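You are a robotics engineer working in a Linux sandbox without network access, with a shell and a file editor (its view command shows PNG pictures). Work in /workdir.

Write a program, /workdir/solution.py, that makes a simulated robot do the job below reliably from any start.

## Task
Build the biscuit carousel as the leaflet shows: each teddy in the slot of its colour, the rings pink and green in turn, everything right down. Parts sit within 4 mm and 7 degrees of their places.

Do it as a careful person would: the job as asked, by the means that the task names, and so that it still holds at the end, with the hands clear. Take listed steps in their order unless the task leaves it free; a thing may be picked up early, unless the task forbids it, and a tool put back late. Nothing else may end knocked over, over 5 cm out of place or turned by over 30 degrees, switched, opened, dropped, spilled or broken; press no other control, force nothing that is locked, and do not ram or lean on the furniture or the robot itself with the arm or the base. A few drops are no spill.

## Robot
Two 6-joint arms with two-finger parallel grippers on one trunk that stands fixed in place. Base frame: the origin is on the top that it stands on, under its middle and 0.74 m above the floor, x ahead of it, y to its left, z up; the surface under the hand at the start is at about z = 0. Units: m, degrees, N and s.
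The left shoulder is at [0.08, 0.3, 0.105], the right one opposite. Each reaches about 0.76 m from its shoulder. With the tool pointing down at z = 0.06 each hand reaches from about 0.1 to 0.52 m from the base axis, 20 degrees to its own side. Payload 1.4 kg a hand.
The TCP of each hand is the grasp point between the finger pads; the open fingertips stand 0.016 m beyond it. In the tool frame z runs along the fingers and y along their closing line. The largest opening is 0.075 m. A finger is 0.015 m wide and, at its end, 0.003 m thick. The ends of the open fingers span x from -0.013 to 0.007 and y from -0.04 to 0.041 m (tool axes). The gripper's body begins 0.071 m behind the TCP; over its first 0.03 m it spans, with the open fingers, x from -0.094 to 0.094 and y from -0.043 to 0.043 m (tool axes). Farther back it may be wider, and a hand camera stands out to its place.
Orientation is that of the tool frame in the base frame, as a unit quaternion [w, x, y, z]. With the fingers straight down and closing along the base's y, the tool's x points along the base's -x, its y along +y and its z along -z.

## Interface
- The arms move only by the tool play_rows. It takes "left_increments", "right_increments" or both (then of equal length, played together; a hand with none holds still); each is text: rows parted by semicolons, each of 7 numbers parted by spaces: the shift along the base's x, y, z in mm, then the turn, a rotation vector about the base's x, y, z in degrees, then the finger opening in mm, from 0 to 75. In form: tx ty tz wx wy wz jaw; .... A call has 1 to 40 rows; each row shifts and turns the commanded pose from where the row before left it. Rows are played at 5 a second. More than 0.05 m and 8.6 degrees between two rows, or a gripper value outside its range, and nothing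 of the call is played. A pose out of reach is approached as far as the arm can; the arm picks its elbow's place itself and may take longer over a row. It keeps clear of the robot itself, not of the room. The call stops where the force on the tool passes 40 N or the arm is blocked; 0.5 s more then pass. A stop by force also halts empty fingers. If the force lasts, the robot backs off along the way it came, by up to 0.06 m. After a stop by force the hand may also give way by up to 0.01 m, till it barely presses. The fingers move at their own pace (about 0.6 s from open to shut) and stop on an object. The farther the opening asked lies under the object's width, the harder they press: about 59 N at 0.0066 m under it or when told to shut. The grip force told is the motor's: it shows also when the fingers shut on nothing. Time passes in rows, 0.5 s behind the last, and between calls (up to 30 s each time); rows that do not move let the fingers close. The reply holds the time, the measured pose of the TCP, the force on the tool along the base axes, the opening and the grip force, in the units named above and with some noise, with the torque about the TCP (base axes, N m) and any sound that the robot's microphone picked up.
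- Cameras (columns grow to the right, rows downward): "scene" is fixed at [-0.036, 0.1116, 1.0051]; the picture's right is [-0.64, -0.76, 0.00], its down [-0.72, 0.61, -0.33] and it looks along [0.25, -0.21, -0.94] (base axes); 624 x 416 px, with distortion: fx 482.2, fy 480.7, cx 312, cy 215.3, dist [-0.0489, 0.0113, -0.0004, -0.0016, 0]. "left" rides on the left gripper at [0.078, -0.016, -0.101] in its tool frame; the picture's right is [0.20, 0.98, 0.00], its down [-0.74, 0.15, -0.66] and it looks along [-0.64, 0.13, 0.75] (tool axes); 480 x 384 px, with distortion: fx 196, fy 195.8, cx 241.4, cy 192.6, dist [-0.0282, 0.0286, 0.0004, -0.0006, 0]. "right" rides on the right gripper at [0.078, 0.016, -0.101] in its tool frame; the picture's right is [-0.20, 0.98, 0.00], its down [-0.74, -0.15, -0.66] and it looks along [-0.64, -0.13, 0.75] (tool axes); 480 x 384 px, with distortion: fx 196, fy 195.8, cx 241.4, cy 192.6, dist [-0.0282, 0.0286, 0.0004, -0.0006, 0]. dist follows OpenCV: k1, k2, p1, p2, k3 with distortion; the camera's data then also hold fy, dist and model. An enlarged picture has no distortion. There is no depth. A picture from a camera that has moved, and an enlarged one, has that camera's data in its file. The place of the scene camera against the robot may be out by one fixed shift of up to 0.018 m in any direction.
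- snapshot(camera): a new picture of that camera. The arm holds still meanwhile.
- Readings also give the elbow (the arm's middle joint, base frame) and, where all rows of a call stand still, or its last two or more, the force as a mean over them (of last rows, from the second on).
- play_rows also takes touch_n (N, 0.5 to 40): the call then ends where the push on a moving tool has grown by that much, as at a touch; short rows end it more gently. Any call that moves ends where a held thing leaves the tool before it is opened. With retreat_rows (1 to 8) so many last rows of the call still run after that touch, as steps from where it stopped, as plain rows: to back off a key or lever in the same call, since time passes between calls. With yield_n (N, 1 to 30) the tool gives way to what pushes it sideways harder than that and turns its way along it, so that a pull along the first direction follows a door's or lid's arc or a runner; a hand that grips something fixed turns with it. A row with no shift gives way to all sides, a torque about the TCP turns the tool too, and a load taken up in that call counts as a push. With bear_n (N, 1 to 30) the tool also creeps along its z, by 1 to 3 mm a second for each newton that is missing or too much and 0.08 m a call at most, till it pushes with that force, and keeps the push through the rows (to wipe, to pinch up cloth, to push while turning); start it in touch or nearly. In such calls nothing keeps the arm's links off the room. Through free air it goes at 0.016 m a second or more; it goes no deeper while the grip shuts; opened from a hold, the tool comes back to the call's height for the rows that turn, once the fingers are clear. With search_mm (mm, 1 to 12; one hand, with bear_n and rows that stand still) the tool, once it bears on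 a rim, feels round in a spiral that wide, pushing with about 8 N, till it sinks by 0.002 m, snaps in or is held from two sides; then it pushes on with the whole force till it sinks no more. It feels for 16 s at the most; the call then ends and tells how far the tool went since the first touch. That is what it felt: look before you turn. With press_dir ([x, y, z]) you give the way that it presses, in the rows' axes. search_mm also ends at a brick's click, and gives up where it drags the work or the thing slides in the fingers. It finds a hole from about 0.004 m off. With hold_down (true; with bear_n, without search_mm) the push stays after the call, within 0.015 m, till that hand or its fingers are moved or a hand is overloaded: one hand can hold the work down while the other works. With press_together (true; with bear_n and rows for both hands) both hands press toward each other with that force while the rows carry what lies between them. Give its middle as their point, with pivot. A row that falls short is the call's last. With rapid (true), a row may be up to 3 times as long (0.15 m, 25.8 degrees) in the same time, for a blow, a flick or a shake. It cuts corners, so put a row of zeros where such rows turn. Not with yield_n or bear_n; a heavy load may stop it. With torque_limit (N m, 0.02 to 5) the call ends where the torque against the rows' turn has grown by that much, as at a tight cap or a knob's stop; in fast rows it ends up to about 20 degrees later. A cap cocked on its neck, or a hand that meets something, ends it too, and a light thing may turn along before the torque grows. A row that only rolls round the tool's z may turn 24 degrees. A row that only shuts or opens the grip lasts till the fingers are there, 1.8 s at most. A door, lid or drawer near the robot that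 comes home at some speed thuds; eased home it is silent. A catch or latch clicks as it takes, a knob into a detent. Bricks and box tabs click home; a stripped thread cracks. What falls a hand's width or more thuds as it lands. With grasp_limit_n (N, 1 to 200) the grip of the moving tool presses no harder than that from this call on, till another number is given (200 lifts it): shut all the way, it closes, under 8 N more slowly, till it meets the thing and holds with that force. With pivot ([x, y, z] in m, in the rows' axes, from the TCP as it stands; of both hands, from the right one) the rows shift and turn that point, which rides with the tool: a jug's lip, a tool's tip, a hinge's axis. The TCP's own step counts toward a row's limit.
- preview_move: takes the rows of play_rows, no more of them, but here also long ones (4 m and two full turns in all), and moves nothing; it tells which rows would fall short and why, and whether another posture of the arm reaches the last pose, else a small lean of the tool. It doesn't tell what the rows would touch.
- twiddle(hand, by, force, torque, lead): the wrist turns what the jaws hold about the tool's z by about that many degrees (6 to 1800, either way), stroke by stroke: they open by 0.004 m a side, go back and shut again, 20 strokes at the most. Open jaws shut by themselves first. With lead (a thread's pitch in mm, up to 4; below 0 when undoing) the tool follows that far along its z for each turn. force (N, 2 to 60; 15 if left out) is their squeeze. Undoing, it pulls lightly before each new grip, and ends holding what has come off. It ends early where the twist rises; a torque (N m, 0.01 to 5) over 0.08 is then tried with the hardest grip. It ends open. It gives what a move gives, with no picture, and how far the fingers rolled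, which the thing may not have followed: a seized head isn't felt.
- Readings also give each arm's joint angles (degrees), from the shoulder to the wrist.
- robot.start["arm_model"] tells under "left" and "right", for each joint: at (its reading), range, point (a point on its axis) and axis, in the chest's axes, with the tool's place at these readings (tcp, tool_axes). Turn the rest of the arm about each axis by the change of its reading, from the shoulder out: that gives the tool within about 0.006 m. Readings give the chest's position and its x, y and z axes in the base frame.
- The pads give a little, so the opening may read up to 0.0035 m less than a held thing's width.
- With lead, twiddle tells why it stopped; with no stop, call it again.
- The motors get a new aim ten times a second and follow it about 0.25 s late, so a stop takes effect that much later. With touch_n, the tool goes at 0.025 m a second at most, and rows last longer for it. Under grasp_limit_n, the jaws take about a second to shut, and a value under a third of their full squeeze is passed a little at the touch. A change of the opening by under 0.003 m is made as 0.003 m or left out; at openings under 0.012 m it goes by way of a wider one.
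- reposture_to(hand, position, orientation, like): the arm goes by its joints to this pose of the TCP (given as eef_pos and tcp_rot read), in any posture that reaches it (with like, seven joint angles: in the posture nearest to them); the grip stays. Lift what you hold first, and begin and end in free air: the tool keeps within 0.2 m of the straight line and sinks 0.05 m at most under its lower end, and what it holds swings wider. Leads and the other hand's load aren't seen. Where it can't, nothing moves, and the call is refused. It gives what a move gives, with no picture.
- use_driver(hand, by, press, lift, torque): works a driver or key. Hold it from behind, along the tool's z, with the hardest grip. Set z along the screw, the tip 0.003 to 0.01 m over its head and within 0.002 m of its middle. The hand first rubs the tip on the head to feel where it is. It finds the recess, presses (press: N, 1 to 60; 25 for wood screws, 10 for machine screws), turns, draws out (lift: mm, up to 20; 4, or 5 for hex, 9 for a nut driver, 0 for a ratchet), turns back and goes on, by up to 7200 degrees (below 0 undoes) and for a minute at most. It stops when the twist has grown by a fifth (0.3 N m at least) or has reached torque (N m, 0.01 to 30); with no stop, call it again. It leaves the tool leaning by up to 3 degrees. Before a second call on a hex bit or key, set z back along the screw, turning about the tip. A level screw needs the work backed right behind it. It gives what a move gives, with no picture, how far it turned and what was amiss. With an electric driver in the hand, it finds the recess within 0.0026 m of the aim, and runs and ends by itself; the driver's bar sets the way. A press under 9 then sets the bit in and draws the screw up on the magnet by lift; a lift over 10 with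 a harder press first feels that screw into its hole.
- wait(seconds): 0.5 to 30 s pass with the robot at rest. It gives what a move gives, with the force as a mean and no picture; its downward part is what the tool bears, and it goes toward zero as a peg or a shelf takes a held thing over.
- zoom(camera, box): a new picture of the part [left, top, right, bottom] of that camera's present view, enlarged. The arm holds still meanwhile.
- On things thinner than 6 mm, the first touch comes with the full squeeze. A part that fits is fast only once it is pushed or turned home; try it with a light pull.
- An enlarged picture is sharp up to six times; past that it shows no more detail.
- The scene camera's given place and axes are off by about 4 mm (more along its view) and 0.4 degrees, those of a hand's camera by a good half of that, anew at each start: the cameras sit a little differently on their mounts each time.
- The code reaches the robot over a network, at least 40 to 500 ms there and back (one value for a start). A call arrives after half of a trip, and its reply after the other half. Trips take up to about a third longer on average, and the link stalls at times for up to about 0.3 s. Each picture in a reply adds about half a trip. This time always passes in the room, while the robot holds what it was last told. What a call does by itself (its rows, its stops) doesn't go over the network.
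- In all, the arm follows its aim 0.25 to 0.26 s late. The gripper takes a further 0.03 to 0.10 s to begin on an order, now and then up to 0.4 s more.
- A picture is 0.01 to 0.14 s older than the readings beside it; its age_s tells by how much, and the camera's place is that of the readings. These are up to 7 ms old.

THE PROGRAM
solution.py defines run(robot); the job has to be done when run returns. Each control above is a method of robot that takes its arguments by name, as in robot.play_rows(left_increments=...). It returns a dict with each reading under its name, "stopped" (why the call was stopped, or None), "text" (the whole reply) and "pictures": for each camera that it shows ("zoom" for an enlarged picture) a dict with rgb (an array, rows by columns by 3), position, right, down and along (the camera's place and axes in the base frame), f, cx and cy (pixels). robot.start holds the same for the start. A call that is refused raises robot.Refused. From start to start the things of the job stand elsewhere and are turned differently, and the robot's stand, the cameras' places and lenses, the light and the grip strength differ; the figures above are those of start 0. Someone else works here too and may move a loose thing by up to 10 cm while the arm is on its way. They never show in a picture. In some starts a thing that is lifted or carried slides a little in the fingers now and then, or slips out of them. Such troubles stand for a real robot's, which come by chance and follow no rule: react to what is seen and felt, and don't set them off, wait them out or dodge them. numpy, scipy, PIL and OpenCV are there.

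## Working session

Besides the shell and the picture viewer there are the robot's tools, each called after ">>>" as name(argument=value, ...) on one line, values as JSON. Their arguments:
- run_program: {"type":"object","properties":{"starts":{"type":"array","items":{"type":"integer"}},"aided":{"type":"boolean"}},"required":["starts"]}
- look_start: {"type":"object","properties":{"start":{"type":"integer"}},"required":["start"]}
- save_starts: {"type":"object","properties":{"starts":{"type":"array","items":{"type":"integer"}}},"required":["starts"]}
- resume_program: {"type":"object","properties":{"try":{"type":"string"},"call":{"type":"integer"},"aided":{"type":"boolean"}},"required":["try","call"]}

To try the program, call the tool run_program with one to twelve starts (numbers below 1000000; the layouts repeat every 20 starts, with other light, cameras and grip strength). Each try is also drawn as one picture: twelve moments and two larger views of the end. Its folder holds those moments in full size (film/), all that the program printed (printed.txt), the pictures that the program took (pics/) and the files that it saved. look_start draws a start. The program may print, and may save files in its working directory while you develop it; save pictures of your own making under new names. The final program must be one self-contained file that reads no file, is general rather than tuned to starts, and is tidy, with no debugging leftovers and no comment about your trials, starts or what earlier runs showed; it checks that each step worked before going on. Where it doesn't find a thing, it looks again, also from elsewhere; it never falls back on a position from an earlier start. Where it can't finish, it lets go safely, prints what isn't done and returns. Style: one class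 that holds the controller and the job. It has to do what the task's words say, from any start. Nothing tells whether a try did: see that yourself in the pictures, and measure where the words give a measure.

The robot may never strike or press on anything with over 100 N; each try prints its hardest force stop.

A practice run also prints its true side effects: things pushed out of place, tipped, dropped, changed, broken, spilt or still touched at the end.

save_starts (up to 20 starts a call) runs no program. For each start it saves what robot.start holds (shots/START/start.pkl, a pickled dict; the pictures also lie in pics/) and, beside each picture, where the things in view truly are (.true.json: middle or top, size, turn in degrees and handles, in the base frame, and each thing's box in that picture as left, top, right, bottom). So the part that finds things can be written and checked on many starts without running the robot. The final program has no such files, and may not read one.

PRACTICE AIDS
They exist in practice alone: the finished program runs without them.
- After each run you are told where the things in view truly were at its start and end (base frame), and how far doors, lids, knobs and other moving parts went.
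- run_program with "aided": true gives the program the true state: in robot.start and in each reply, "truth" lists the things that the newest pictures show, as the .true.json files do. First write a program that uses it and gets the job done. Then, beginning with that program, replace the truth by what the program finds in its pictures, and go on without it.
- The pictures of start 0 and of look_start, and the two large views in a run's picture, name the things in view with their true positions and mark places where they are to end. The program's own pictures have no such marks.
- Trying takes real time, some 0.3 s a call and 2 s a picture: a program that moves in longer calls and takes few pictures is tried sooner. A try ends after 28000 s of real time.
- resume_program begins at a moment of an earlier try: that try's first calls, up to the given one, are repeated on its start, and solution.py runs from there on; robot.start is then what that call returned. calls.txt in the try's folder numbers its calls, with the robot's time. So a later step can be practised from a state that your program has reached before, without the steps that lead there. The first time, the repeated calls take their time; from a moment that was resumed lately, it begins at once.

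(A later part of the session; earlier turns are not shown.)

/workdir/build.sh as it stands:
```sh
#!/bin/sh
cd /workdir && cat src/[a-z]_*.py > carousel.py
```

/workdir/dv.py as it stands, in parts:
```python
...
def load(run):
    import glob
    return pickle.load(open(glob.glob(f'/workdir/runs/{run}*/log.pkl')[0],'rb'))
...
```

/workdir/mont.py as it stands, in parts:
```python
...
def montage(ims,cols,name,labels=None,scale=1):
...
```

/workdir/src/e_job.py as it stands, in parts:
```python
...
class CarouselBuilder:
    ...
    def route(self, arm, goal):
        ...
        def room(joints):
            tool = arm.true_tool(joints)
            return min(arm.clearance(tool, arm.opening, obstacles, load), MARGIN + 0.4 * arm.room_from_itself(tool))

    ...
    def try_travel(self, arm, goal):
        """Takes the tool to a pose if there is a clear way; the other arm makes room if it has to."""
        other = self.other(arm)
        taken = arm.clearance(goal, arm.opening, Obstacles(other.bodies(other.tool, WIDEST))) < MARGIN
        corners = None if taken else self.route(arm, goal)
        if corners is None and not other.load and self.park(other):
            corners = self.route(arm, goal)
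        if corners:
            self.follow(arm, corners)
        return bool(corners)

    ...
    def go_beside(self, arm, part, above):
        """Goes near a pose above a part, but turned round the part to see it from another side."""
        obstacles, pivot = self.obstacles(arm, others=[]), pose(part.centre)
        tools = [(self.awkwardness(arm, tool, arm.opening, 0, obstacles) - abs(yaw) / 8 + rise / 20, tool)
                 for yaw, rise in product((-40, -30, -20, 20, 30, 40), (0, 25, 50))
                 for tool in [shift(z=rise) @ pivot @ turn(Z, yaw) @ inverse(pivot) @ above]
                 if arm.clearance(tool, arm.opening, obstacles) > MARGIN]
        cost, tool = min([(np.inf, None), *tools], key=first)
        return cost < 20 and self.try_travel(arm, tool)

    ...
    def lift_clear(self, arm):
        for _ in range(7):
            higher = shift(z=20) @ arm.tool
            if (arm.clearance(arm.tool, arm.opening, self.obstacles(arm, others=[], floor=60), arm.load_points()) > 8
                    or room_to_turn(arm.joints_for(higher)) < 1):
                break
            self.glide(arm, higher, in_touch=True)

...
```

```bash
cd /workdir; cat src/d_arm.py; cat harness.py; cat full_dev.py; cat dv.py
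```

```text
# ---------------------------------------------------------------- arms

LINKS = (shift(), shift(20, 0, 105), shift(0, 0, 264), shift(-60, 0, 245), shift(0, 0, 74), shift())
AXES = np.array([Z, Y, Y, Y, X, Z])
FLANGE = shift(44, 0, 166.3)
LOWEST, HIGHEST = np.radians([(-140, -80, 24, -86, -80, -116), (140, 110, 160, 86, 80, 116)])
DEAD_BAND, SHOULDER_DRAG = np.radians([0.22, 0.1, 0.6, 0.48, 0.42, 0.34]), np.radians(0.5) / 300
BACKLASH = np.radians(0.17)
# An arm's errors: its joints' offsets, the sag of four of them, its camera's mounting and its foot's.
USUAL_ERRORS = np.r_[np.zeros(6), np.radians([2, 2.5, 0, 5]) / 1000, np.zeros(6), spread(0, 0, 0, 0, -1, 0)]
ERROR_SPREAD = np.r_[np.radians([0.7, 0.7, 1, 2.5, 2, 3]), np.radians([1, 1.5, 1.5, 2.5]) / 1000,
                     spread(2, 2, 2, 0.25, 0.25, 0.25), spread(12, 8, 5, 0.25, 0.3, 0.01)]
WIDEST, NO_LIMIT = 75, 200
PAD = shift(z=9)
PALM = np.array([(-97, -43, -92), (8, 43, -62)])
FINGER = ((16, -5, 6, 3), (0, -15, 7, 6), (-20, -33, 8, 13), (-35, -49, 9, 20), (-48, -93, 10, 24), (-71, -93, 10, 27))


@lru_cache(None)
def gripper_shape(opening):
    """The gripper in the tool frame; a finger is given by height, back, front and thickness."""
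    pieces = [hull([(x, side * (opening / 2 + y), z) for z, back, front, thick in FINGER[k:k + 2]
                    for x in (back, front) for y in (0, thick)]) for side in (1, -1) for k in range(len(FINGER) - 1)]
    pieces += [box(*PALM.T), box((-95, -14), (-30, 30), (-166, -92))]
    return Shape(pieces, [(-15, 0, -10, 25, opening / 2 + 16, 26, 0), (-43, 0, -64, 54, opening / 2 + 27, 28, 0),
                          (-54, 0, -129, 41, 30, 37, 10), (45, 0, -103, 48, 30, 15, 10)])


@lru_cache(None)
def gripper_points(opening):
    points = gripper_shape(opening).surface(7)
    coarse = np.unique(points // 14, axis=0, return_index=True)[1]
    return np.r_[points[points[:, 2] > -40], points[coarse][points[coarse, 2] <= -40]]


@lru_cache(None)
def limb_shape(extent):
    return Shape([loft(circle(8), [(0, -30), (36, -30), (36, extent + 30), (0, extent + 30)], 'plain')],
                 [drum(38, -35, extent + 35)])


def picture_pose(picture):
    left, _, right = np.linalg.svd(np.c_[picture['right'], picture['down'], picture['along']])
    return pose(np.array(picture['position']) * 1000, left @ right)


class Arm:
    """One arm's geometry, its last readings, and the errors that lie between those and the truth."""

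    def __init__(self, name, start):
        self.name, self.foot = name, np.array([60, 300 if name == 'left' else -300, 0])
        self.errors = USUAL_ERRORS
        self.reading, self.joints, self.slack = None, None, 0
        self.width, self.squeeze = WIDEST, 0
        self.opening, self.grasp_limit = WIDEST, NO_LIMIT
        self.load, self.load_pose, self.grip = None, None, None
        self.failed_at = []
        self.update(start)
        self.command, self.home = self.reading, self.joints
        self.lens = start['pictures'][name]
        self.mount = inverse(self.reading) @ picture_pose(self.lens)

    def update(self, reply):
        w, x, y, z = reply[self.name + '_tcp_rot']
        self.width, self.squeeze = reply[self.name + '_gripper_width'] * 1000, reply[self.name + '_grasp_force']
        self.read(pose(np.array(reply[self.name + '_eef_pos']) * 1000, Rotation.from_quat([x, y, z, w]).as_matrix()))

    def read(self, reading):
        joints = self.solve(reading)
        if self.joints is not None:
            self.slack = np.clip(self.slack - joints[0] + self.joints[0], -BACKLASH, BACKLASH)
        self.reading, self.joints = reading, joints
        if self.load:
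            self.load.pose = self.tool @ self.load_pose

    def frames(self, joints):
        frame, result = pose(self.foot), []
        for link, axis, joint in zip(LINKS, AXES, joints):
            frame = frame @ link @ pose(rotation=spin(axis * joint))
            result.append(frame)
        return np.array(result + [frame @ FLANGE])

    def tool_at(self, joints):
        return self.frames(joints)[-1]

    def solve(self, tool):
        """The joints for a tool pose; out of reach, the elbow comes out straight."""
        wrist = apply(tool, -FLANGE[:3, 3]) - self.foot
        swing = np.arctan2(wrist[1], wrist[0])
        axes = spin(-swing * Z) @ tool[:3, :3]
        pitch = np.arctan2(axes[0, 2], axes[2, 2]) % (2 * np.pi)
        out, up = np.hypot(*wrist[:2]) - 20 - 74 * np.sin(pitch), wrist[2] - 105 - 74 * np.cos(pitch)
        upper, fore = 264, np.hypot(60, 245)
        bend = np.arccos(np.clip((out ** 2 + up ** 2 - upper ** 2 - fore ** 2) / (2 * upper * fore), -1, 1))
        shoulder = np.arctan2(out, up) - np.arctan2(fore * np.sin(bend), upper + fore * np.cos(bend))
        elbow = bend + np.arctan2(60, 245)
        return np.array([swing, shoulder, elbow, pitch - shoulder - elbow,
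                         -np.arcsin(np.clip(axes[1, 2], -1, 1)), np.arctan2(axes[1, 0], axes[1, 1])])

    def levers(self, joints):
        """The arm of the hand's weight about each joint."""
        frames = self.frames(joints)
        moments = np.cross(apply(frames[-1], (-44, 0, -110)) - frames[:6, :3, 3], -Z)
        return np.einsum('ij,ijk,ik->i', moments, frames[:6, :3, :3], AXES)

    def dead_band(self, joints):
        """How far friction lets each joint trail its command."""
        return DEAD_BAND + np.eye(6)[1] * SHOULDER_DRAG * abs(self.levers(joints))

    def deviation(self, joints, errors):
        """True joint angles less their readings: offsets, and sag under the hand's weight."""
        return errors[:6] + np.r_[0, errors[6:10], 0] * self.levers(joints)

    def footing(self, errors):
        return pose(self.foot) @ from_twist(errors[16:]) @ pose(-self.foot)

    def true_tool(self, joints, slack=0, errors=None):
        errors = self.errors if errors is None else errors
        return self.footing(errors) @ self.tool_at(joints + self.deviation(joints, errors) + np.eye(6)[0] * slack)

    def joints_for(self, tool):
        """The readings at which the tool truly has this pose."""
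        true = self.solve(inverse(self.footing(self.errors)) @ tool)
        return true - self.deviation(true - self.deviation(true, self.errors), self.errors)

    @property
    def tool(self):
        return self.true_tool(self.joints, self.slack)

    def camera_at(self, tool, robot=()):
        return Camera(tool @ self.mount @ from_twist(self.errors[10:16]), self.lens['f'],
                      (self.lens['cx'], self.lens['cy']), self.lens['rgb'].shape[1::-1], robot)

    def bodies(self, tool, opening):
        """The gripper and the limbs as things, for a tool pose."""
        frames = self.frames(self.solve(tool))
        limbs = ((frames[1], 264), (frames[2] @ turn(Y, -13.8), 252), (frames[3], 74))
        return [Thing('arm', 'plain', tool, gripper_shape(round(opening))),
                *(Thing('arm', 'plain', frame, limb_shape(extent)) for frame, extent in limbs)]

    @property
    def holds(self):
        return self.squeeze > 0.8 and abs(self.width - self.grip.width) < 4 + self.grip.width / 20

    def load_points(self):
        return apply(self.load_pose, self.load.shape.surface(8)) if self.load else None

    def room_from_itself(self, tool):
        """How much nearer to its own upper arm the hand may come before the robot is apt to refuse."""
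        shoulder, elbow = self.frames(self.solve(tool))[1:3, :3, 3]
        column = apply(inverse(tool), np.r_[np.linspace(self.foot, shoulder, 5), np.linspace(shoulder, elbow, 12)])
        return min(cdist(column, gripper_points(WIDEST)).min() - 72, length(column - self.mount[:3, 3]).min() - 84)

    def clearance(self, tool, opening, obstacles, load=None):
        """The least distance from the hand, the forearm and the load's points (tool frame) to an obstacle."""
        frames = self.frames(self.solve(tool))
        limbs = np.r_[np.linspace(frames[2, :3, 3], frames[3, :3, 3], 7), frames[4:5, :3, 3]]
        camera = apply(tool, np.linspace(self.mount[:3, 3], (0, 0, -112), 5))
        points = gripper_points(round(opening))
        points = apply(tool, points if load is None else np.r_[points, load])
        radii = np.r_[np.full(len(limbs), 40), 18, np.full(4, 10), np.zeros(len(points))]
        spikes = abs(apply(inverse(tool), obstacles.spikes) - PALM.mean(0)) - np.ptp(PALM, axis=0) / 2
        return np.r_[obstacles.distances(np.r_[limbs, camera, points]) - radii,
                     outside(outside(spikes[:, 0], spikes[:, 1]), spikes[:, 2]) - 2].min()


def room_to_turn(joints):
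    """Degrees from the nearest joint limit."""
    return np.degrees(min((joints - LOWEST).min(), (HIGHEST - joints).min()))


"""dev harness: logs robot calls and views"""
import pickle, time, traceback, glob, numpy as np, cv2
import carousel as C, dv
from carousel import *
from dv import show
class Logged:
    def __init__(s,robot): s.r=robot; s.start=robot.start; s.Refused=robot.Refused; s.log=[]; s.t=0; s.n=0; s.truth=None; s.last={}
    def __getattr__(s,name):
        f=getattr(s.r,name)
        def g(**kw):
            r=f(**kw); s.n+=1; s.t=r.get('time_s',s.t); s.truth=r.get('truth',s.truth)
            if name!='zoom': s.last=r
            if r.get('stopped'): print('   STOPPED',r['stopped'])
            for line in r['text'].split('\n'):
                if 'sound' in line.lower() or 'heard' in line.lower(): print('   SOUND',line[:200])
            for k in r:
                if 'reach' in k and name=='play_rows': print('   SHORT',k,r[k])
            s.log.append(dict(name=name,kw=kw,r={k:v for k,v in r.items() if k!='pictures'})); return r
        return g
def brief(ts): return [(t.kind,t.colour,t.pose.copy()) for t in ts if t.kind not in('fixture','arm')]
class Dev(C.CarouselBuilder):
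    def __init__(s,robot,resume=None):
        if resume:
            st=pickle.load(open(glob.glob('/workdir/runs/%s*/state_%d.pkl'%resume)[0],'rb')); start=st.pop('start0'); s.__dict__.update(st); s.robot=Logged(robot); s.robot.n=resume[1]; s.robot.start=start
            for t in s.things():
                if t.kind!='fixture': t.shape=shape_of(t.kind,t.colour)
            for a in s.arms: a.__dict__.setdefault('failed_at',[]); a.__dict__.setdefault('grasp_limit',200); a.__dict__.setdefault('grip',None)
            for a,b in zip(s.seats,[x for y in leaflet_steps() for x in y]): a.pose,a.depth=b.pose,b.depth
        else: super().__init__(Logged(robot))
        s.views=[]; s.moves=[]; s.t0=time.time(); s.tag=''
        fit0=C.fit
        def fit(views,things,freedoms,others=(),*a,**k):
            r=fit0(views,things,freedoms,others,*a,**k); s.lastfit=(views,things,others,r); s.fits=getattr(s,'fits',[])[-3:]+[r]; return r
        C.fit=fit
    def say(s,*a): print('[%d t%.0f]'%(s.robot.n,s.robot.t),*a,flush=True)
    def checkpoint(s):
        st={k:v for k,v in s.__dict__.items() if k not in('robot','views','moves','lastfit','fits')}; st['start0']=s.robot.start
        pickle.dump(st,open('state_%d.pkl'%s.robot.n,'wb')); s.say('checkpoint')
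    def play(s,arm,path,in_touch=False):
        q0=arm.joints; l0=arm.solve(arm.command)-q0
        try: super().play(arm,path,in_touch)
        finally: s.moves.append(dict(n=s.robot.n,arm=arm.name,q0=q0,l0=l0,path=np.array(path),q=arm.joints,touch=in_touch))
    def glide(s,arm,goal,speed=8,in_touch=False):
        a=arm.tool; super().glide(arm,goal,speed,in_touch)
        if arm.load and speed<8: print('     %s%s miss'%('T' if in_touch else 'g',(goal[:3,3]-a[:3,3]).round(1)),(apply(arm.tool,arm.load_pose[:3,3])-apply(goal,arm.load_pose[:3,3])).round(1),'Fz',s.robot.last[arm.name+'_force'][2],'sq',arm.squeeze)
    def look(s,arm,centre,radius):
        view=super().look(arm,centre,radius)
        view.rec=dict(n=s.robot.n,arm=arm.name,tag=s.tag,pose=view.pose,f=view.focal,c=view.middle,rgb=cv2.imencode('.png',view.rgb)[1],joints=arm.joints,slack=arm.slack,centre=centre,radius=radius,
            errors=arm.errors,tools=[(a.tool,a.width) for a in s.arms],things=brief(s.things()),racks=[(r.pose,r.shape.blocks[0]) for r in s.racks],truth=s.robot.truth)
        s.views.append(view.rec); return view
    def true(s,thing):
        T=[t for t in s.robot.truth or [] if thing.kind in t['name']]
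        if not T: return ''
        t=min(T,key=lambda t:length(np.array(t['centre'])*1000-thing.centre)); return 'TRUE %s yaw %s tilt %s'%(np.array(t['centre'])*1000,t['yaw'],t['tilt'])
    def locate(s,part,view,aside=()):
        was=part.pose; s.best=0
        try: super().locate(part,view,aside)
        finally:
            s.say(' locate v%d'%(len(s.views)-1),part.kind,'like %.2f'%s.best,part.centre.round(1),'moved',show(inverse(was)@part.pose),s.true(part)); view.rec['fitted']=(view.pose,brief([part]))
    def settle_part(s,*a):
        r=super().settle_part(*a); s.best=max(getattr(s,'best',0),r); a[0].likes=getattr(a[0],'likes',[])+[round(r,2)]
        if len(a[0].likes)==2: s.checked=getattr(s,'checked',[])+[a[0]]; a[1].rec['fitted']=(a[1].pose,brief([a[0]]))
        return r
    def err(s,p):
        import lay
        T=[np.array(t['centre'])*1000 for v in s.views[-1:]+s.views[:40] for t in v['truth'] or [] if p.kind in t['name']]
        return min([length(t-p.centre) for t in T]+[999])
    def take_stock(s,arm,view,*a):
        n=len(s.loose); k=len(s.views)-1; s.checked=[]; super().take_stock(arm,view,*a); view.rec['fitted']=(view.pose,brief(s.loose[n:]))
        s.say('stock v%d'%k,*['%s%s %s %s e%.0f;'%('' if p in s.loose else 'NO ',p.kind,' '.join(map(str,p.likes)),p.foot[:2].round(),s.err(p)) for p in s.checked])
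    def calibrate(s):
        super().calibrate(); s.say('CAL',show(s.base.pose),s.true(s.base),*['\n   %s %s'%(np.degrees(a.errors[:6]).round(1),a.errors[16:19].round()) for a in s.arms])
    def move_base(s,f):
        s.say('MOVEBASE',show(inverse(s.base.pose)@f),s.true(s.base)); super().move_base(f)
    def sight(s,seat,part,arm):
        was=part.pose; r=None; s.fits=[]; s.lastfit=None; k=len(s.views); held=part is arm.load
        try: r=super().sight(seat,part,arm); return r
        finally:
          if s.lastfit:
            views,things,others,res=s.lastfit; F=arm.tool@PAD if part is arm.load else pose(part.centre)
            for v in views: v.rec['fitted']=(v.pose,brief(things))
            s.views[k].update(held=held,was=was,seat=s.seats.index(seat),count=len(s.views)-k)
            s.say(' sight v%d'%(len(s.views)-2),part.kind,*['%.2f/%d %.2f/%d;'%(q.share(things[0]),q.expected[things[0]],q.share(things[1]),q.expected[things[1]]) for q in s.fits],'part',show(inverse(F)@part.pose@inverse(was)@F),'base',r and show(inverse(s.base.pose)@r[0]),s.true(part))
    def grip(s,arm,*a):
        n=s.robot.n; super().grip(arm,*a); s.say(' held width %.1f force %s steps %d'%(arm.width,arm.squeeze,s.robot.n-n))
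    def watching_posts(s,p):
        r=super().watching_posts(p); s.say('PLAN',p.seat,p.arm.name,'cost %.0f tilt %.0f width %d short %d posts %d'%(p.cost,angle(p.grasp[:3,2],-Z),p.grip.width,p.short,len(r))); s.tag=str(p.seat); return r
    def aim(s,p):
        g=super().aim(p); s.say('   above',(apply(p.arm.tool,p.arm.load_pose[:3,3])-apply(g,p.arm.load_pose[:3,3])).round(1)); return g
    def complete(s,seat):
        s.checkpoint(); super().complete(seat)
    def survey(s,seat):
        n=s.robot.n; super().survey(seat)
        if s.robot.n>n+10: s.checkpoint()
    def recover(s):
        s.say('RECOVER',[(a.name,str(a.load),a.squeeze,round(a.width,1)) for a in s.arms]); super().recover()
    def inspect(s,*a):
        r=super().inspect(*a); s.say(' INSPECT',np.round(r,1)); return r
    def save(s): pickle.dump(dict(start=s.robot.start,log=s.robot.log,views=s.views,moves=s.moves,errors=[a.errors for a in s.arms]),open('log.pkl','wb'))
_init=C.View.__init__
def init(self,picture,*a,**k): _init(self,picture,*a,**k); self.rgb=picture['rgb']
C.View.__init__=init
def main(robot,f,resume=None,cls=Dev):
    import sys,contextlib
    with open('dev.txt','w') as out, contextlib.redirect_stdout(out):
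        d=cls(robot,resume)
        try: f(d)
        except Exception: print(traceback.format_exc()[-1500:])
        finally: d.say('real %.0f s'%(time.time()-d.t0)); d.save()
    print('placed',sum(bool(s.part) for s in d.seats),'retries',open('dev.txt').read().count('Trying again'),'real %.0f'%(time.time()-d.t0))
import sys; sys.path.insert(0,'/workdir')
from harness import *
def run(robot): main(robot,lambda d:d.build())
"""dev drawing helpers for carousel views"""
import numpy as np, cv2, pickle
import carousel as C
from mont import montage
np.set_printoptions(precision=2,suppress=True,linewidth=170)
def picpose(p):
    R=np.c_[p['right'],p['down'],p['along']]; u,_,v=np.linalg.svd(R); return C.pose(np.array(p['position'])*1000,u@v)
def overlay(view,things,others=(),up=1,crop=None,gamma=0.7,match=True):
    im=(255*(np.clip(view.colours,0,255)/255.)**gamma).astype(np.uint8)
    im=cv2.resize(im,None,fx=up,fy=up,interpolation=cv2.INTER_CUBIC)
    for t in things:
        P,n,pa=view.edges(t,[*things,*others,*view.robot])
        if not len(P): continue
        uv=view.project(C.apply(t.pose,P)); sc=view.scale(t.centre); off,found=view.match(uv,n,pa,max(2,0.8*sc)); noise=np.hypot(0.4,0.2*sc)
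        for u,o,f in zip(uv,off,found):
            col=(0,255,255) if (f and abs(o)<2.5*noise) or not match else (255,0,0)
            q=(u+0.5)*up-0.5; cv2.circle(im,(int(q[0]*16),int(q[1]*16)),14,col,-1,cv2.LINE_AA,4)
    if crop is not None:
        c=((view.project(crop[0])+0.5)*up).astype(int); r=crop[1]
        im=cv2.copyMakeBorder(im,r,r,r,r,cv2.BORDER_CONSTANT); c=np.clip(c,0,view.size*up).astype(int); im=im[c[1]:c[1]+2*r,c[0]:c[0]+2*r]
    return im
def show(T): v=C.to_twist(T); return np.r_[v[:3],np.degrees(v[3:])].round(1)
def load(run):
    import glob
    return pickle.load(open(glob.glob(f'/workdir/runs/{run}*/log.pkl')[0],'rb'))
def mkview(L,k,robot=True):
    v=L['views'][k]; rgb=cv2.imdecode(v['rgb'],1)
    view=C.View(dict(rgb=rgb,f=v['f'],cx=v['c'][0],cy=v['c'][1]),v['pose']); view.rgb=rgb
    if robot:
        for name,(tool,w) in zip(('left','right'),v['tools']): view.robot+=C.Arm(name,L['start']).bodies(tool,w)
    return view
def raw(L,ks,cols=4,scale=1,name='m'):
    ks=[k for k in ks if k<len(L['views'])]
    montage([cv2.imdecode(L['views'][k]['rgb'],1) for k in ks],cols,name,['%d n%d %s %s'%(k,L['views'][k]['n'],L['views'][k]['arm'][0],L['views'][k]['tag']) for k in ks],scale)
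def fitted(run,ks,cols=3,up=1,name='m',dots=True):
    L=load(run) if isinstance(run,str) else run; ims=[]; ks=[k for k in ks if k<len(L['views'])]
    for k in ks:
        r=L['views'][k]; v=mkview(L,k); P,T=r.get('fitted',(v.pose,[])); v.pose=P; T=[C.Thing(*t) for t in T]
        others=[o for o in (C.Thing(*t) for t in r['things']) if not any(o.kind==t.kind and C.length(o.centre-t.centre)<15 for t in T)]
        ims.append(overlay(v,T if dots else [],others,up=up)[::-1,::-1])
    montage(ims,cols,name,['%d n%d %s'%(k,L['views'][k]['n'],L['views'][k]['arm'][0]) for k in ks])
```

```bash
cd /workdir; export OMP_NUM_THREADS=1 OPENBLAS_NUM_THREADS=1; grep -n "arm.opening" src/e_job.py; sed -i 's/arm.clearance(tool, arm.opening/arm.clearance(tool, arm.width/; s/arm.clearance(goal, arm.opening/arm.clearance(goal, arm.width/; s/arm.clearance(arm.tool, arm.opening/arm.clearance(arm.tool, arm.width/; s/self.awkwardness(arm, tool, arm.opening/self.awkwardness(arm, tool, arm.width/' src/e_job.py; grep -n "arm.opening" src/e_job.py; ./build.sh; ls runs | tail -30; ls shots | head -30; python3 - <<'E'
import dv
for r in ['031_start8','031_start5','032_start3','032_start6','032_start8']:
    L=dv.load(r)
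    print(r,len(L['views']),[(k,v['arm'][0],round(v['radius'])) for k,v in enumerate(L['views']) if 'meringue' in v['tag']][:60])
E
```

```text
122:            rows += [(*step / cuts, arm.opening)] * cuts
142:        arm.opening, arm.grasp_limit = opening, grasp_limit
162:            return min(arm.clearance(tool, arm.opening, obstacles, load), MARGIN + 0.4 * arm.room_from_itself(tool))
202:        taken = arm.clearance(goal, arm.opening, Obstacles(other.bodies(other.tool, WIDEST))) < MARGIN
258:            if arm.clearance(tool, arm.opening, self.obstacles(arm, others=[])) > 25 and self.try_travel(arm, tool):
299:                     if arm.clearance(tool, arm.opening, obstacles) > 35]
555:        tools = [(self.awkwardness(arm, tool, arm.opening, 0, obstacles) - abs(yaw) / 8 + rise / 20, tool)
558:                 if arm.clearance(tool, arm.opening, obstacles) > MARGIN]
741:            if (arm.clearance(arm.tool, arm.opening, self.obstacles(arm, others=[], floor=60), arm.load_points()) > 8
122:            rows += [(*step / cuts, arm.opening)] * cuts
142:        arm.opening, arm.grasp_limit = opening, grasp_limit
019_start4
020_start4
021_start4
022_start4
023_start4
024_start4
025_start0
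025_start1
025_start2
026_start4
027_start0
027_start1
028_start0
028_start1
028_start2
028_start3
029_start3
030_start3
031_start0
031_start1
031_start2
031_start3
031_start5
031_start6
031_start7
031_start8
032_start3
032_start6
032_start8
033_start6
0
1
10
11
12
13
14
15
16
17
18
19
2
3
4
5
6
7
8
9
031_start8 776 [(235, 'l', 39), (236, 'l', 39), (237, 'l', 39), (238, 'l', 85), (239, 'r', 85), (240, 'l', 84), (241, 'r', 84), (242, 'l', 84), (243, 'r', 84), (244, 'l', 84), (245, 'r', 84), (246, 'l', 170), (247, 'l', 32), (248, 'r', 170), (249, 'r', 170), (250, 'r', 170), (251, 'r', 32), (252, 'r', 32), (253, 'l', 170), (254, 'l', 32), (255, 'r', 170), (256, 'r', 32), (257, 'r', 32), (258, 'r', 170), (259, 'l', 170), (260, 'l', 32), (261, 'l', 32), (262, 'r', 170), (263, 'r', 170), (264, 'r', 32), (265, 'r', 170), (266, 'r', 32), (267, 'r', 32), (268, 'r', 32), (269, 'l', 170), (270, 'l', 32), (271, 'r', 170), (272, 'r', 32), (273, 'r', 32), (274, 'r', 170), (275, 'l', 170), (276, 'l', 32), (277, 'l', 32), (278, 'r', 170), (279, 'r', 170), (280, 'r', 170), (281, 'r', 32), (282, 'r', 32), (283, 'r', 32), (284, 'r', 32), (285, 'l', 170), (286, 'l', 32), (287, 'r', 170), (288, 'r', 32), (289, 'r', 32), (290, 'r', 170), (291, 'l', 170), (292, 'l', 32), (293, 'r', 170), (294, 'r', 170)]
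031_start5 381 [(351, 'r', 39), (352, 'r', 39), (353, 'r', 39), (354, 'r', 85), (355, 'l', 85), (356, 'r', 84), (357, 'l', 84), (358, 'l', 170), (359, 'l', 32), (360, 'l', 32), (361, 'l', 170), (362, 'l', 32), (363, 'l', 32), (364, 'l', 170), (365, 'l', 32), (366, 'l', 170), (367, 'l', 170), (368, 'l', 170), (369, 'l', 32), (370, 'l', 32), (371, 'l', 32), (372, 'l', 32), (373, 'l', 32), (374, 'l', 170), (375, 'l', 32), (376, 'l', 170), (377, 'l', 32), (378, 'l', 32), (379, 'l', 32), (380, 'l', 32)]
032_start3 102 []
032_start6 101 []
032_start8 85 []
```

```bash
cd /workdir; export OMP_NUM_THREADS=1 OPENBLAS_NUM_THREADS=1; cat mont.py | head -30; python3 - <<'E'
import dv, cv2, numpy as np
from mont import montage
ims=[];lab=[]
for r,ks in [('031_start8',[235,236,237,251,256,264]),('031_start5',[351,352,353,359,362,369])]:
    L=dv.load(r)
    for k in ks:
        im=cv2.imdecode(L['views'][k]['rgb'],1)[::-1,::-1]
        ims.append(np.ascontiguousarray(im)); lab.append('%s %d'%(r[-1],k))
montage(ims,4,'m',lab,0.8)
E
```

```text
import sys,pickle,numpy as np,cv2
from PIL import Image
def pics(run):
    L=pickle.load(open(f'/workdir/runs/{run}/log.pkl','rb'))
    out=[]
    for i,l in enumerate(L['log']):
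        for c,p in l['r'].get('pictures',{}).items(): out.append((i,l['tag'],c,p))
    return L,out
def montage(ims,cols,name,labels=None,scale=1):
    H=max(i.shape[0] for i in ims);W=max(i.shape[1] for i in ims)
    rows=(len(ims)+cols-1)//cols; M=np.zeros((rows*H,cols*W,3),np.uint8)
    for k,im in enumerate(ims):
        im=np.ascontiguousarray(im if im.ndim==3 else np.dstack([im]*3)).astype(np.uint8).copy()
        if labels: cv2.putText(im,str(labels[k]),(4,16),0,0.55,(0,255,255),2)
        M[k//cols*H:k//cols*H+im.shape[0],k%cols*W:k%cols*W+im.shape[1]]=im
    if scale!=1: M=cv2.resize(M,None,fx=scale,fy=scale,interpolation=cv2.INTER_AREA if scale<1 else cv2.INTER_CUBIC)
    Image.fromarray(M).save('/workdir/v/'+name+'.png')
if __name__=='__main__':
    L,P=pics(sys.argv[1]); sel=eval(sys.argv[2]); cols=int(sys.argv[3])
    sel=[k for k in sel if k<len(P)]
    montage([P[k][3]['rgb'] for k in sel],cols,sys.argv[4] if len(sys.argv)>4 else 'm',['%d %s %s'%(k,P[k][1],P[k][2]) for k in sel],float(sys.argv[5]) if len(sys.argv)>5 else 1)
```

View /workdir/v/m.png

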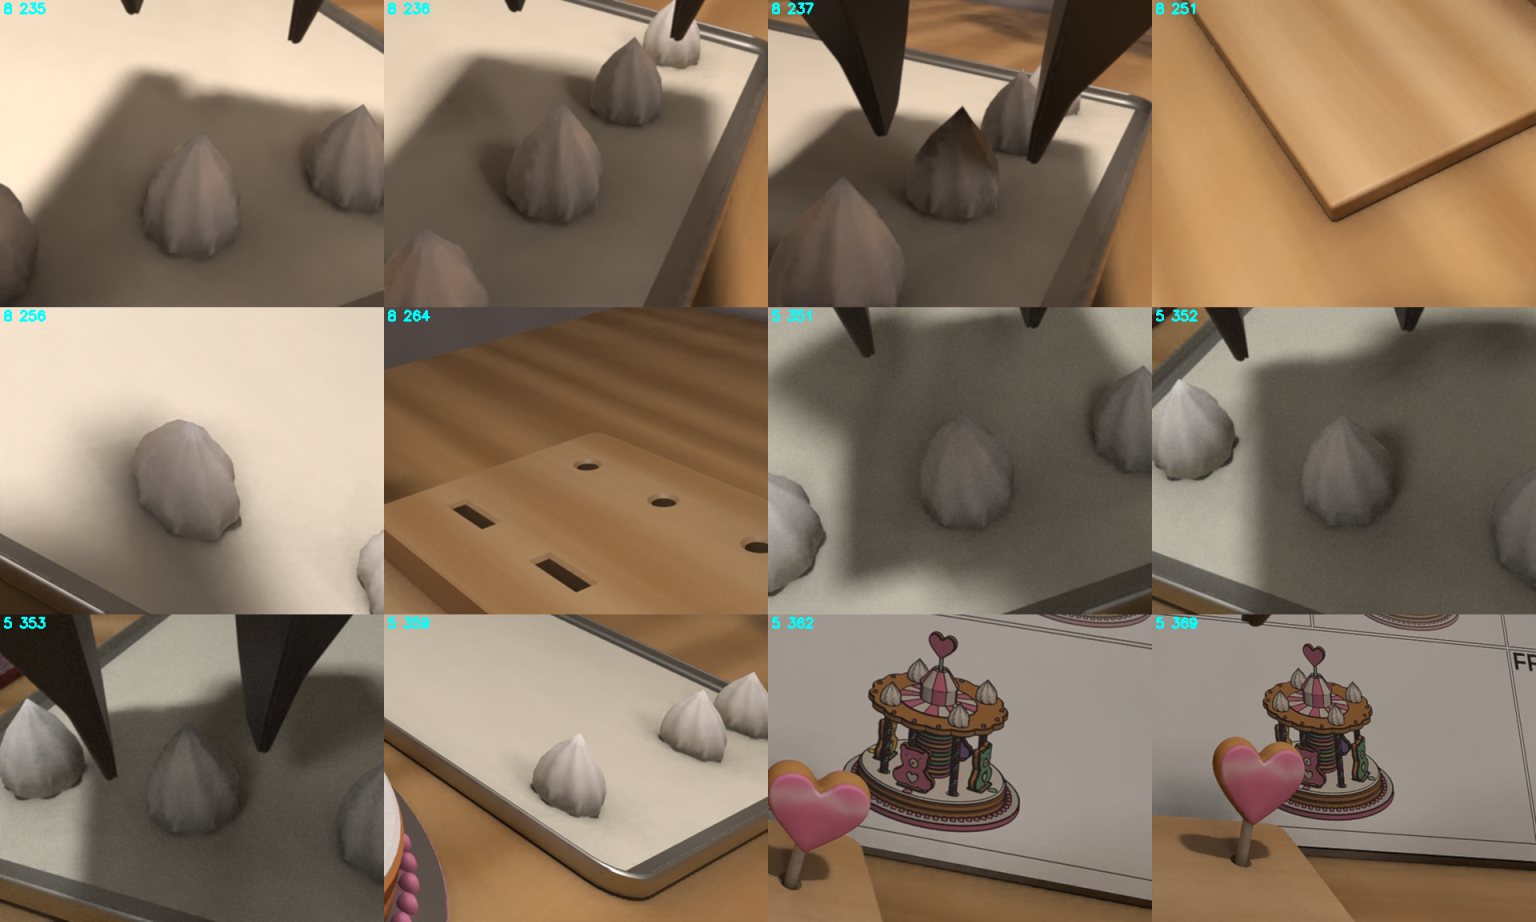

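```bash
cd /workdir; export OMP_NUM_THREADS=1 OPENBLAS_NUM_THREADS=1; python3 - <<'E'
import dv, cv2, numpy as np
from mont import montage
ims=[];lab=[]
for r,ks in [('031_start8',[235,237,256,246]),('031_start5',[351,353])]:
    L=dv.load(r)
    for k in ks:
        im=cv2.imdecode(L['views'][k]['rgb'],1)[::-1,::-1].astype(np.float32)
        s=cv2.GaussianBlur(im,(0,0),1.5); R,G,B=np.log(s+6).transpose(2,0,1)
        f=lambda x,a,b:(np.clip((x-a)/(b-a),0,1)*255).astype(np.uint8)
        g=cv2.GaussianBlur(np.log(im+6),(0,0),1.2); gx=cv2.Sobel(g,-1,1,0)/8; gy=cv2.Sobel(g,-1,0,1)/8
        ims+= [im.astype(np.uint8), f(B-G,-0.25,0.05), f(R-G,-0.05,0.25), f(np.sqrt((gx**2+gy**2).mean(2)),0,0.04)]; lab+=['%s %d'%(r[-1],k),'B-G','R-G','grad']
montage(ims,4,'m',lab,0.7)
E
```

```text
(no output)
```

View /workdir/v/m.png

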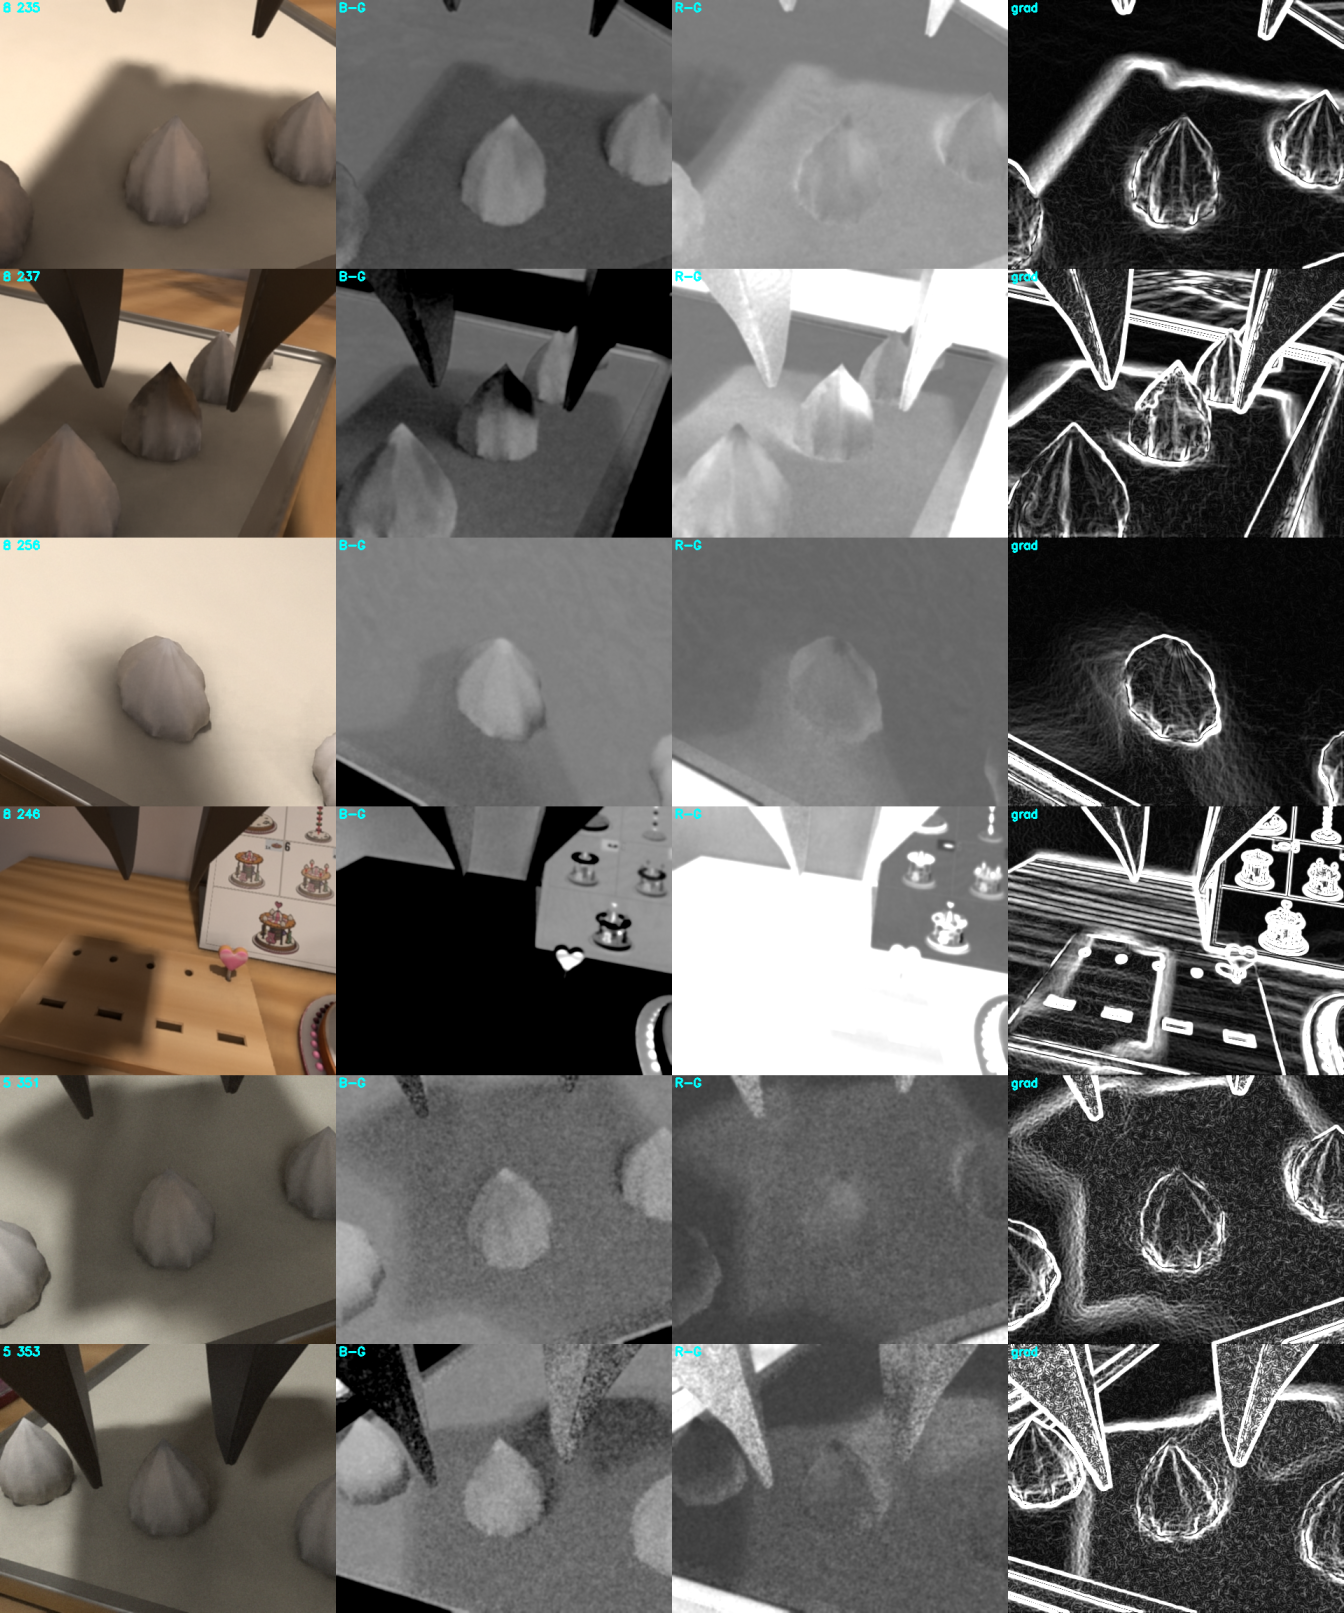

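```bash
cd /workdir; export OMP_NUM_THREADS=1 OPENBLAS_NUM_THREADS=1; cat > mb0.py <<'E'
import dv, cv2, numpy as np, glob, pickle
import carousel as C
out=[]
for d in sorted(glob.glob('runs/03[12]_start*')+glob.glob('runs/025_start*')+glob.glob('runs/028_start*')+glob.glob('runs/018_start*')+glob.glob('runs/02[0-4]_start*')):
    try: L=pickle.load(open(d+'/log.pkl','rb'))
    except Exception as e: print(d,e); continue
    M={}
    for v in L['views']:
        for t in v['truth'] or []:
            if 'meringue' in t['name'] and t['name'] not in M: M[t['name']]=np.array(t['centre'])*1000
    n=[0,0,0]
    for k,v in enumerate(L['views']):
        if 'tools' not in v: continue
        T=[(np.array(t['centre'])*1000,t['tilt']) for t in v['truth'] or [] if 'meringue' in t['name']]
        r=v['radius']; typ='survey' if r==170 else 'check' if abs(r-32.4)<1 else 'locate' if abs(r-39.4)<1 else 'sight' if 'meringue' in v['tag'] else None
        if typ: out.append(dict(run=d[5:],k=k,typ=typ,v=v,T=T,M=M,start=L['start']))
    print(d,len(L['views']),{k[-1:]:x.round().tolist() for k,x in M.items()},{t:sum(o['run']==d[5:] and o['typ']==t for o in out) for t in('survey','check','locate','sight')})
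pickle.dump(out,open('mb.pkl','wb'))
E
python3 mb0.py; ls -la mb.pkl
```

```text
runs/018_start4 48 {'e': [267.0, -217.0, 17.0]} {'survey': 0, 'check': 0, 'locate': 8, 'sight': 24}
runs/020_start4 [Errno 2] No such file or directory: 'runs/020_start4/log.pkl'
runs/021_start4 [Errno 2] No such file or directory: 'runs/021_start4/log.pkl'
runs/022_start4 [Errno 2] No such file or directory: 'runs/022_start4/log.pkl'
runs/023_start4 4 {'e': [407.0, -11.0, 129.0]} {'survey': 0, 'check': 0, 'locate': 0, 'sight': 0}
runs/024_start4 19 {'e': [407.0, -11.0, 129.0]} {'survey': 0, 'check': 0, 'locate': 0, 'sight': 0}
runs/025_start0 41 {'e': [220.0, -274.0, 17.0]} {'survey': 25, 'check': 0, 'locate': 0, 'sight': 0}
runs/025_start1 24 {'e': [268.0, -263.0, 17.0]} {'survey': 8, 'check': 0, 'locate': 0, 'sight': 0}
runs/025_start2 55 {'e': [243.0, -431.0, 17.0]} {'survey': 9, 'check': 0, 'locate': 0, 'sight': 0}
runs/028_start0 96 {'e': [220.0, -274.0, 17.0]} {'survey': 8, 'check': 12, 'locate': 0, 'sight': 0}
runs/028_start1 64 {'e': [268.0, -263.0, 17.0]} {'survey': 11, 'check': 10, 'locate': 0, 'sight': 0}
runs/028_start2 149 {'e': [243.0, -431.0, 17.0]} {'survey': 8, 'check': 13, 'locate': 0, 'sight': 0}
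runs/028_start3 130 {'e': [220.0, -271.0, 17.0]} {'survey': 10, 'check': 17, 'locate': 0, 'sight': 0}
runs/031_start0 107 {'e': [220.0, -274.0, 17.0]} {'survey': 16, 'check': 24, 'locate': 0, 'sight': 0}
runs/031_start1 127 {'e': [268.0, -263.0, 17.0]} {'survey': 22, 'check': 30, 'locate': 0, 'sight': 0}
runs/031_start2 268 {'e': [243.0, -431.0, 17.0]} {'survey': 65, 'check': 24, 'locate': 0, 'sight': 0}
runs/031_start3 156 {'e': [220.0, -271.0, 17.0]} {'survey': 19, 'check': 46, 'locate': 0, 'sight': 0}
runs/031_start5 381 {'e': [275.0, -152.0, 17.0]} {'survey': 27, 'check': 52, 'locate': 3, 'sight': 4}
runs/031_start6 390 {'e': [267.0, -222.0, 17.0]} {'survey': 127, 'check': 59, 'locate': 0, 'sight': 0}
runs/031_start7 340 {'e': [230.0, -310.0, 17.0]} {'survey': 36, 'check': 12, 'locate': 0, 'sight': 0}
runs/031_start8 776 {'e': [223.0, -109.0, 17.0]} {'survey': 269, 'check': 264, 'locate': 9, 'sight': 24}
runs/032_start3 102 {'e': [220.0, -271.0, 17.0]} {'survey': 11, 'check': 24, 'locate': 3, 'sight': 0}
runs/032_start6 101 {'e': [267.0, -222.0, 17.0]} {'survey': 11, 'check': 18, 'locate': 9, 'sight': 0}
runs/032_start8 85 {'e': [223.0, -109.0, 17.0]} {'survey': 10, 'check': 13, 'locate': 0, 'sight': 0}
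-rw-r--r-- 1 agent agent 371221354 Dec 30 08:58 mb.pkl
```

```bash
cd /workdir; export OMP_NUM_THREADS=1 OPENBLAS_NUM_THREADS=1; cat > mb0.py <<'E'
import dv, cv2, numpy as np, glob, pickle
import carousel as C
out=[]; rng=np.random.default_rng(0)
for d in sorted(glob.glob('runs/03[12]_start*')+glob.glob('runs/028_start*')+glob.glob('runs/018_start*')):
    L=pickle.load(open(d+'/log.pkl','rb'))
    M=[]
    for v in L['views']:
        for t in v['truth'] or []:
            c=np.array(t['centre'])*1000
            if 'meringue' in t['name'] and abs(c[2]-17)<1.5 and all(np.linalg.norm(c-m)>20 for m in M): M.append(c)
    mine=[]
    for k,v in enumerate(L['views']):
        if 'tools' not in v: continue
        T=[(np.array(t['centre'])*1000,t['tilt']) for t in v['truth'] or [] if 'meringue' in t['name']]
        r=v['radius']; typ='survey' if r==170 else 'check' if abs(r-32.4)<1 else 'locate' if abs(r-39.4)<1 else 'sight' if 'meringue' in v['tag'] else None
        if typ: mine.append(dict(run=d[5:],k=k,typ=typ,v=v,T=T,M=M,start=L['start']))
    for typ,n in (('survey',12),('check',40),('locate',99),('sight',99)):
        out+=[o for o in mine if o['typ']==typ][:n]
    print(d,[x[:2].round().tolist() for x in M],{t:sum(o['run']==d[5:] and o['typ']==t for o in out) for t in('survey','check','locate','sight')})
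pickle.dump(out,open('mb.pkl','wb'))
E
python3 mb0.py; ls -la mb.pkl
```

```text
runs/018_start4 [[267.0, -217.0], [270.0, -267.0], [272.0, -317.0], [275.0, -367.0]] {'survey': 0, 'check': 0, 'locate': 8, 'sight': 24}
runs/028_start0 [[220.0, -274.0], [221.0, -324.0], [222.0, -374.0], [223.0, -424.0]] {'survey': 8, 'check': 12, 'locate': 0, 'sight': 0}
runs/028_start1 [[268.0, -263.0], [264.0, -313.0], [260.0, -363.0], [256.0, -413.0]] {'survey': 11, 'check': 10, 'locate': 0, 'sight': 0}
runs/028_start2 [[243.0, -431.0], [244.0, -481.0], [245.0, -531.0], [246.0, -581.0]] {'survey': 8, 'check': 13, 'locate': 0, 'sight': 0}
runs/028_start3 [[220.0, -271.0], [220.0, -321.0], [220.0, -371.0], [220.0, -421.0]] {'survey': 10, 'check': 17, 'locate': 0, 'sight': 0}
runs/031_start0 [[220.0, -274.0], [221.0, -324.0], [222.0, -374.0], [223.0, -424.0]] {'survey': 12, 'check': 24, 'locate': 0, 'sight': 0}
runs/031_start1 [[268.0, -263.0], [264.0, -313.0], [260.0, -363.0], [256.0, -413.0]] {'survey': 12, 'check': 30, 'locate': 0, 'sight': 0}
runs/031_start2 [[243.0, -431.0], [244.0, -481.0], [245.0, -531.0], [246.0, -581.0]] {'survey': 12, 'check': 24, 'locate': 0, 'sight': 0}
runs/031_start3 [[220.0, -271.0], [220.0, -321.0], [220.0, -371.0], [220.0, -421.0]] {'survey': 12, 'check': 40, 'locate': 0, 'sight': 0}
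runs/031_start5 [[275.0, -152.0], [271.0, -202.0], [267.0, -252.0], [263.0, -302.0]] {'survey': 12, 'check': 40, 'locate': 3, 'sight': 4}
runs/031_start6 [[267.0, -222.0], [265.0, -272.0], [262.0, -322.0], [259.0, -372.0]] {'survey': 12, 'check': 40, 'locate': 0, 'sight': 0}
runs/031_start7 [[230.0, -310.0], [229.0, -460.0], [230.0, -360.0], [230.0, -410.0]] {'survey': 12, 'check': 12, 'locate': 0, 'sight': 0}
runs/031_start8 [[223.0, -109.0], [223.0, -159.0], [223.0, -209.0], [223.0, -259.0]] {'survey': 12, 'check': 40, 'locate': 9, 'sight': 24}
runs/032_start3 [[220.0, -271.0], [220.0, -321.0], [220.0, -371.0], [220.0, -421.0]] {'survey': 11, 'check': 24, 'locate': 3, 'sight': 0}
runs/032_start6 [[267.0, -222.0], [265.0, -272.0], [262.0, -322.0], [259.0, -372.0]] {'survey': 11, 'check': 18, 'locate': 9, 'sight': 0}
runs/032_start8 [[223.0, -109.0], [223.0, -159.0], [223.0, -209.0], [223.0, -259.0]] {'survey': 10, 'check': 13, 'locate': 0, 'sight': 0}
-rw-r--r-- 1 agent agent 180110221 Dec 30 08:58 mb.pkl
```

```bash
cd /workdir; export OMP_NUM_THREADS=1 OPENBLAS_NUM_THREADS=1; python3 - <<'E'
import dv, cv2, numpy as np, pickle
from mont import montage
O=pickle.load(open('mb.pkl','rb'))
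sel=[o for o in O if o['typ']=='locate'][2::3][:7]+[o for o in O if o['typ']=='sight'][0:2]+[o for o in O if o['typ']=='sight'][24:28]+[o for o in O if o['typ']=='sight'][28:30]
ims=[];lab=[]
for o in sel:
    im=cv2.imdecode(o['v']['rgb'],1)[::-1,::-1].astype(np.float32)
    s=cv2.GaussianBlur(im,(0,0),1.6); R,G,B=np.log(s+6).transpose(2,0,1)
    f=lambda x,a,b:(np.clip((x-a)/(b-a),0,1)*255).astype(np.uint8)
    t=B-G+1.0*(R-G); m=np.median(t)
    ims+= [(255*(im/255)**0.7).astype(np.uint8), f(t,-0.15,0.15)]; lab+=['%s %d'%(o['run'],o['k']),'']
montage(ims,6,'m',lab,0.6)
E
```

```text
(no output)
```

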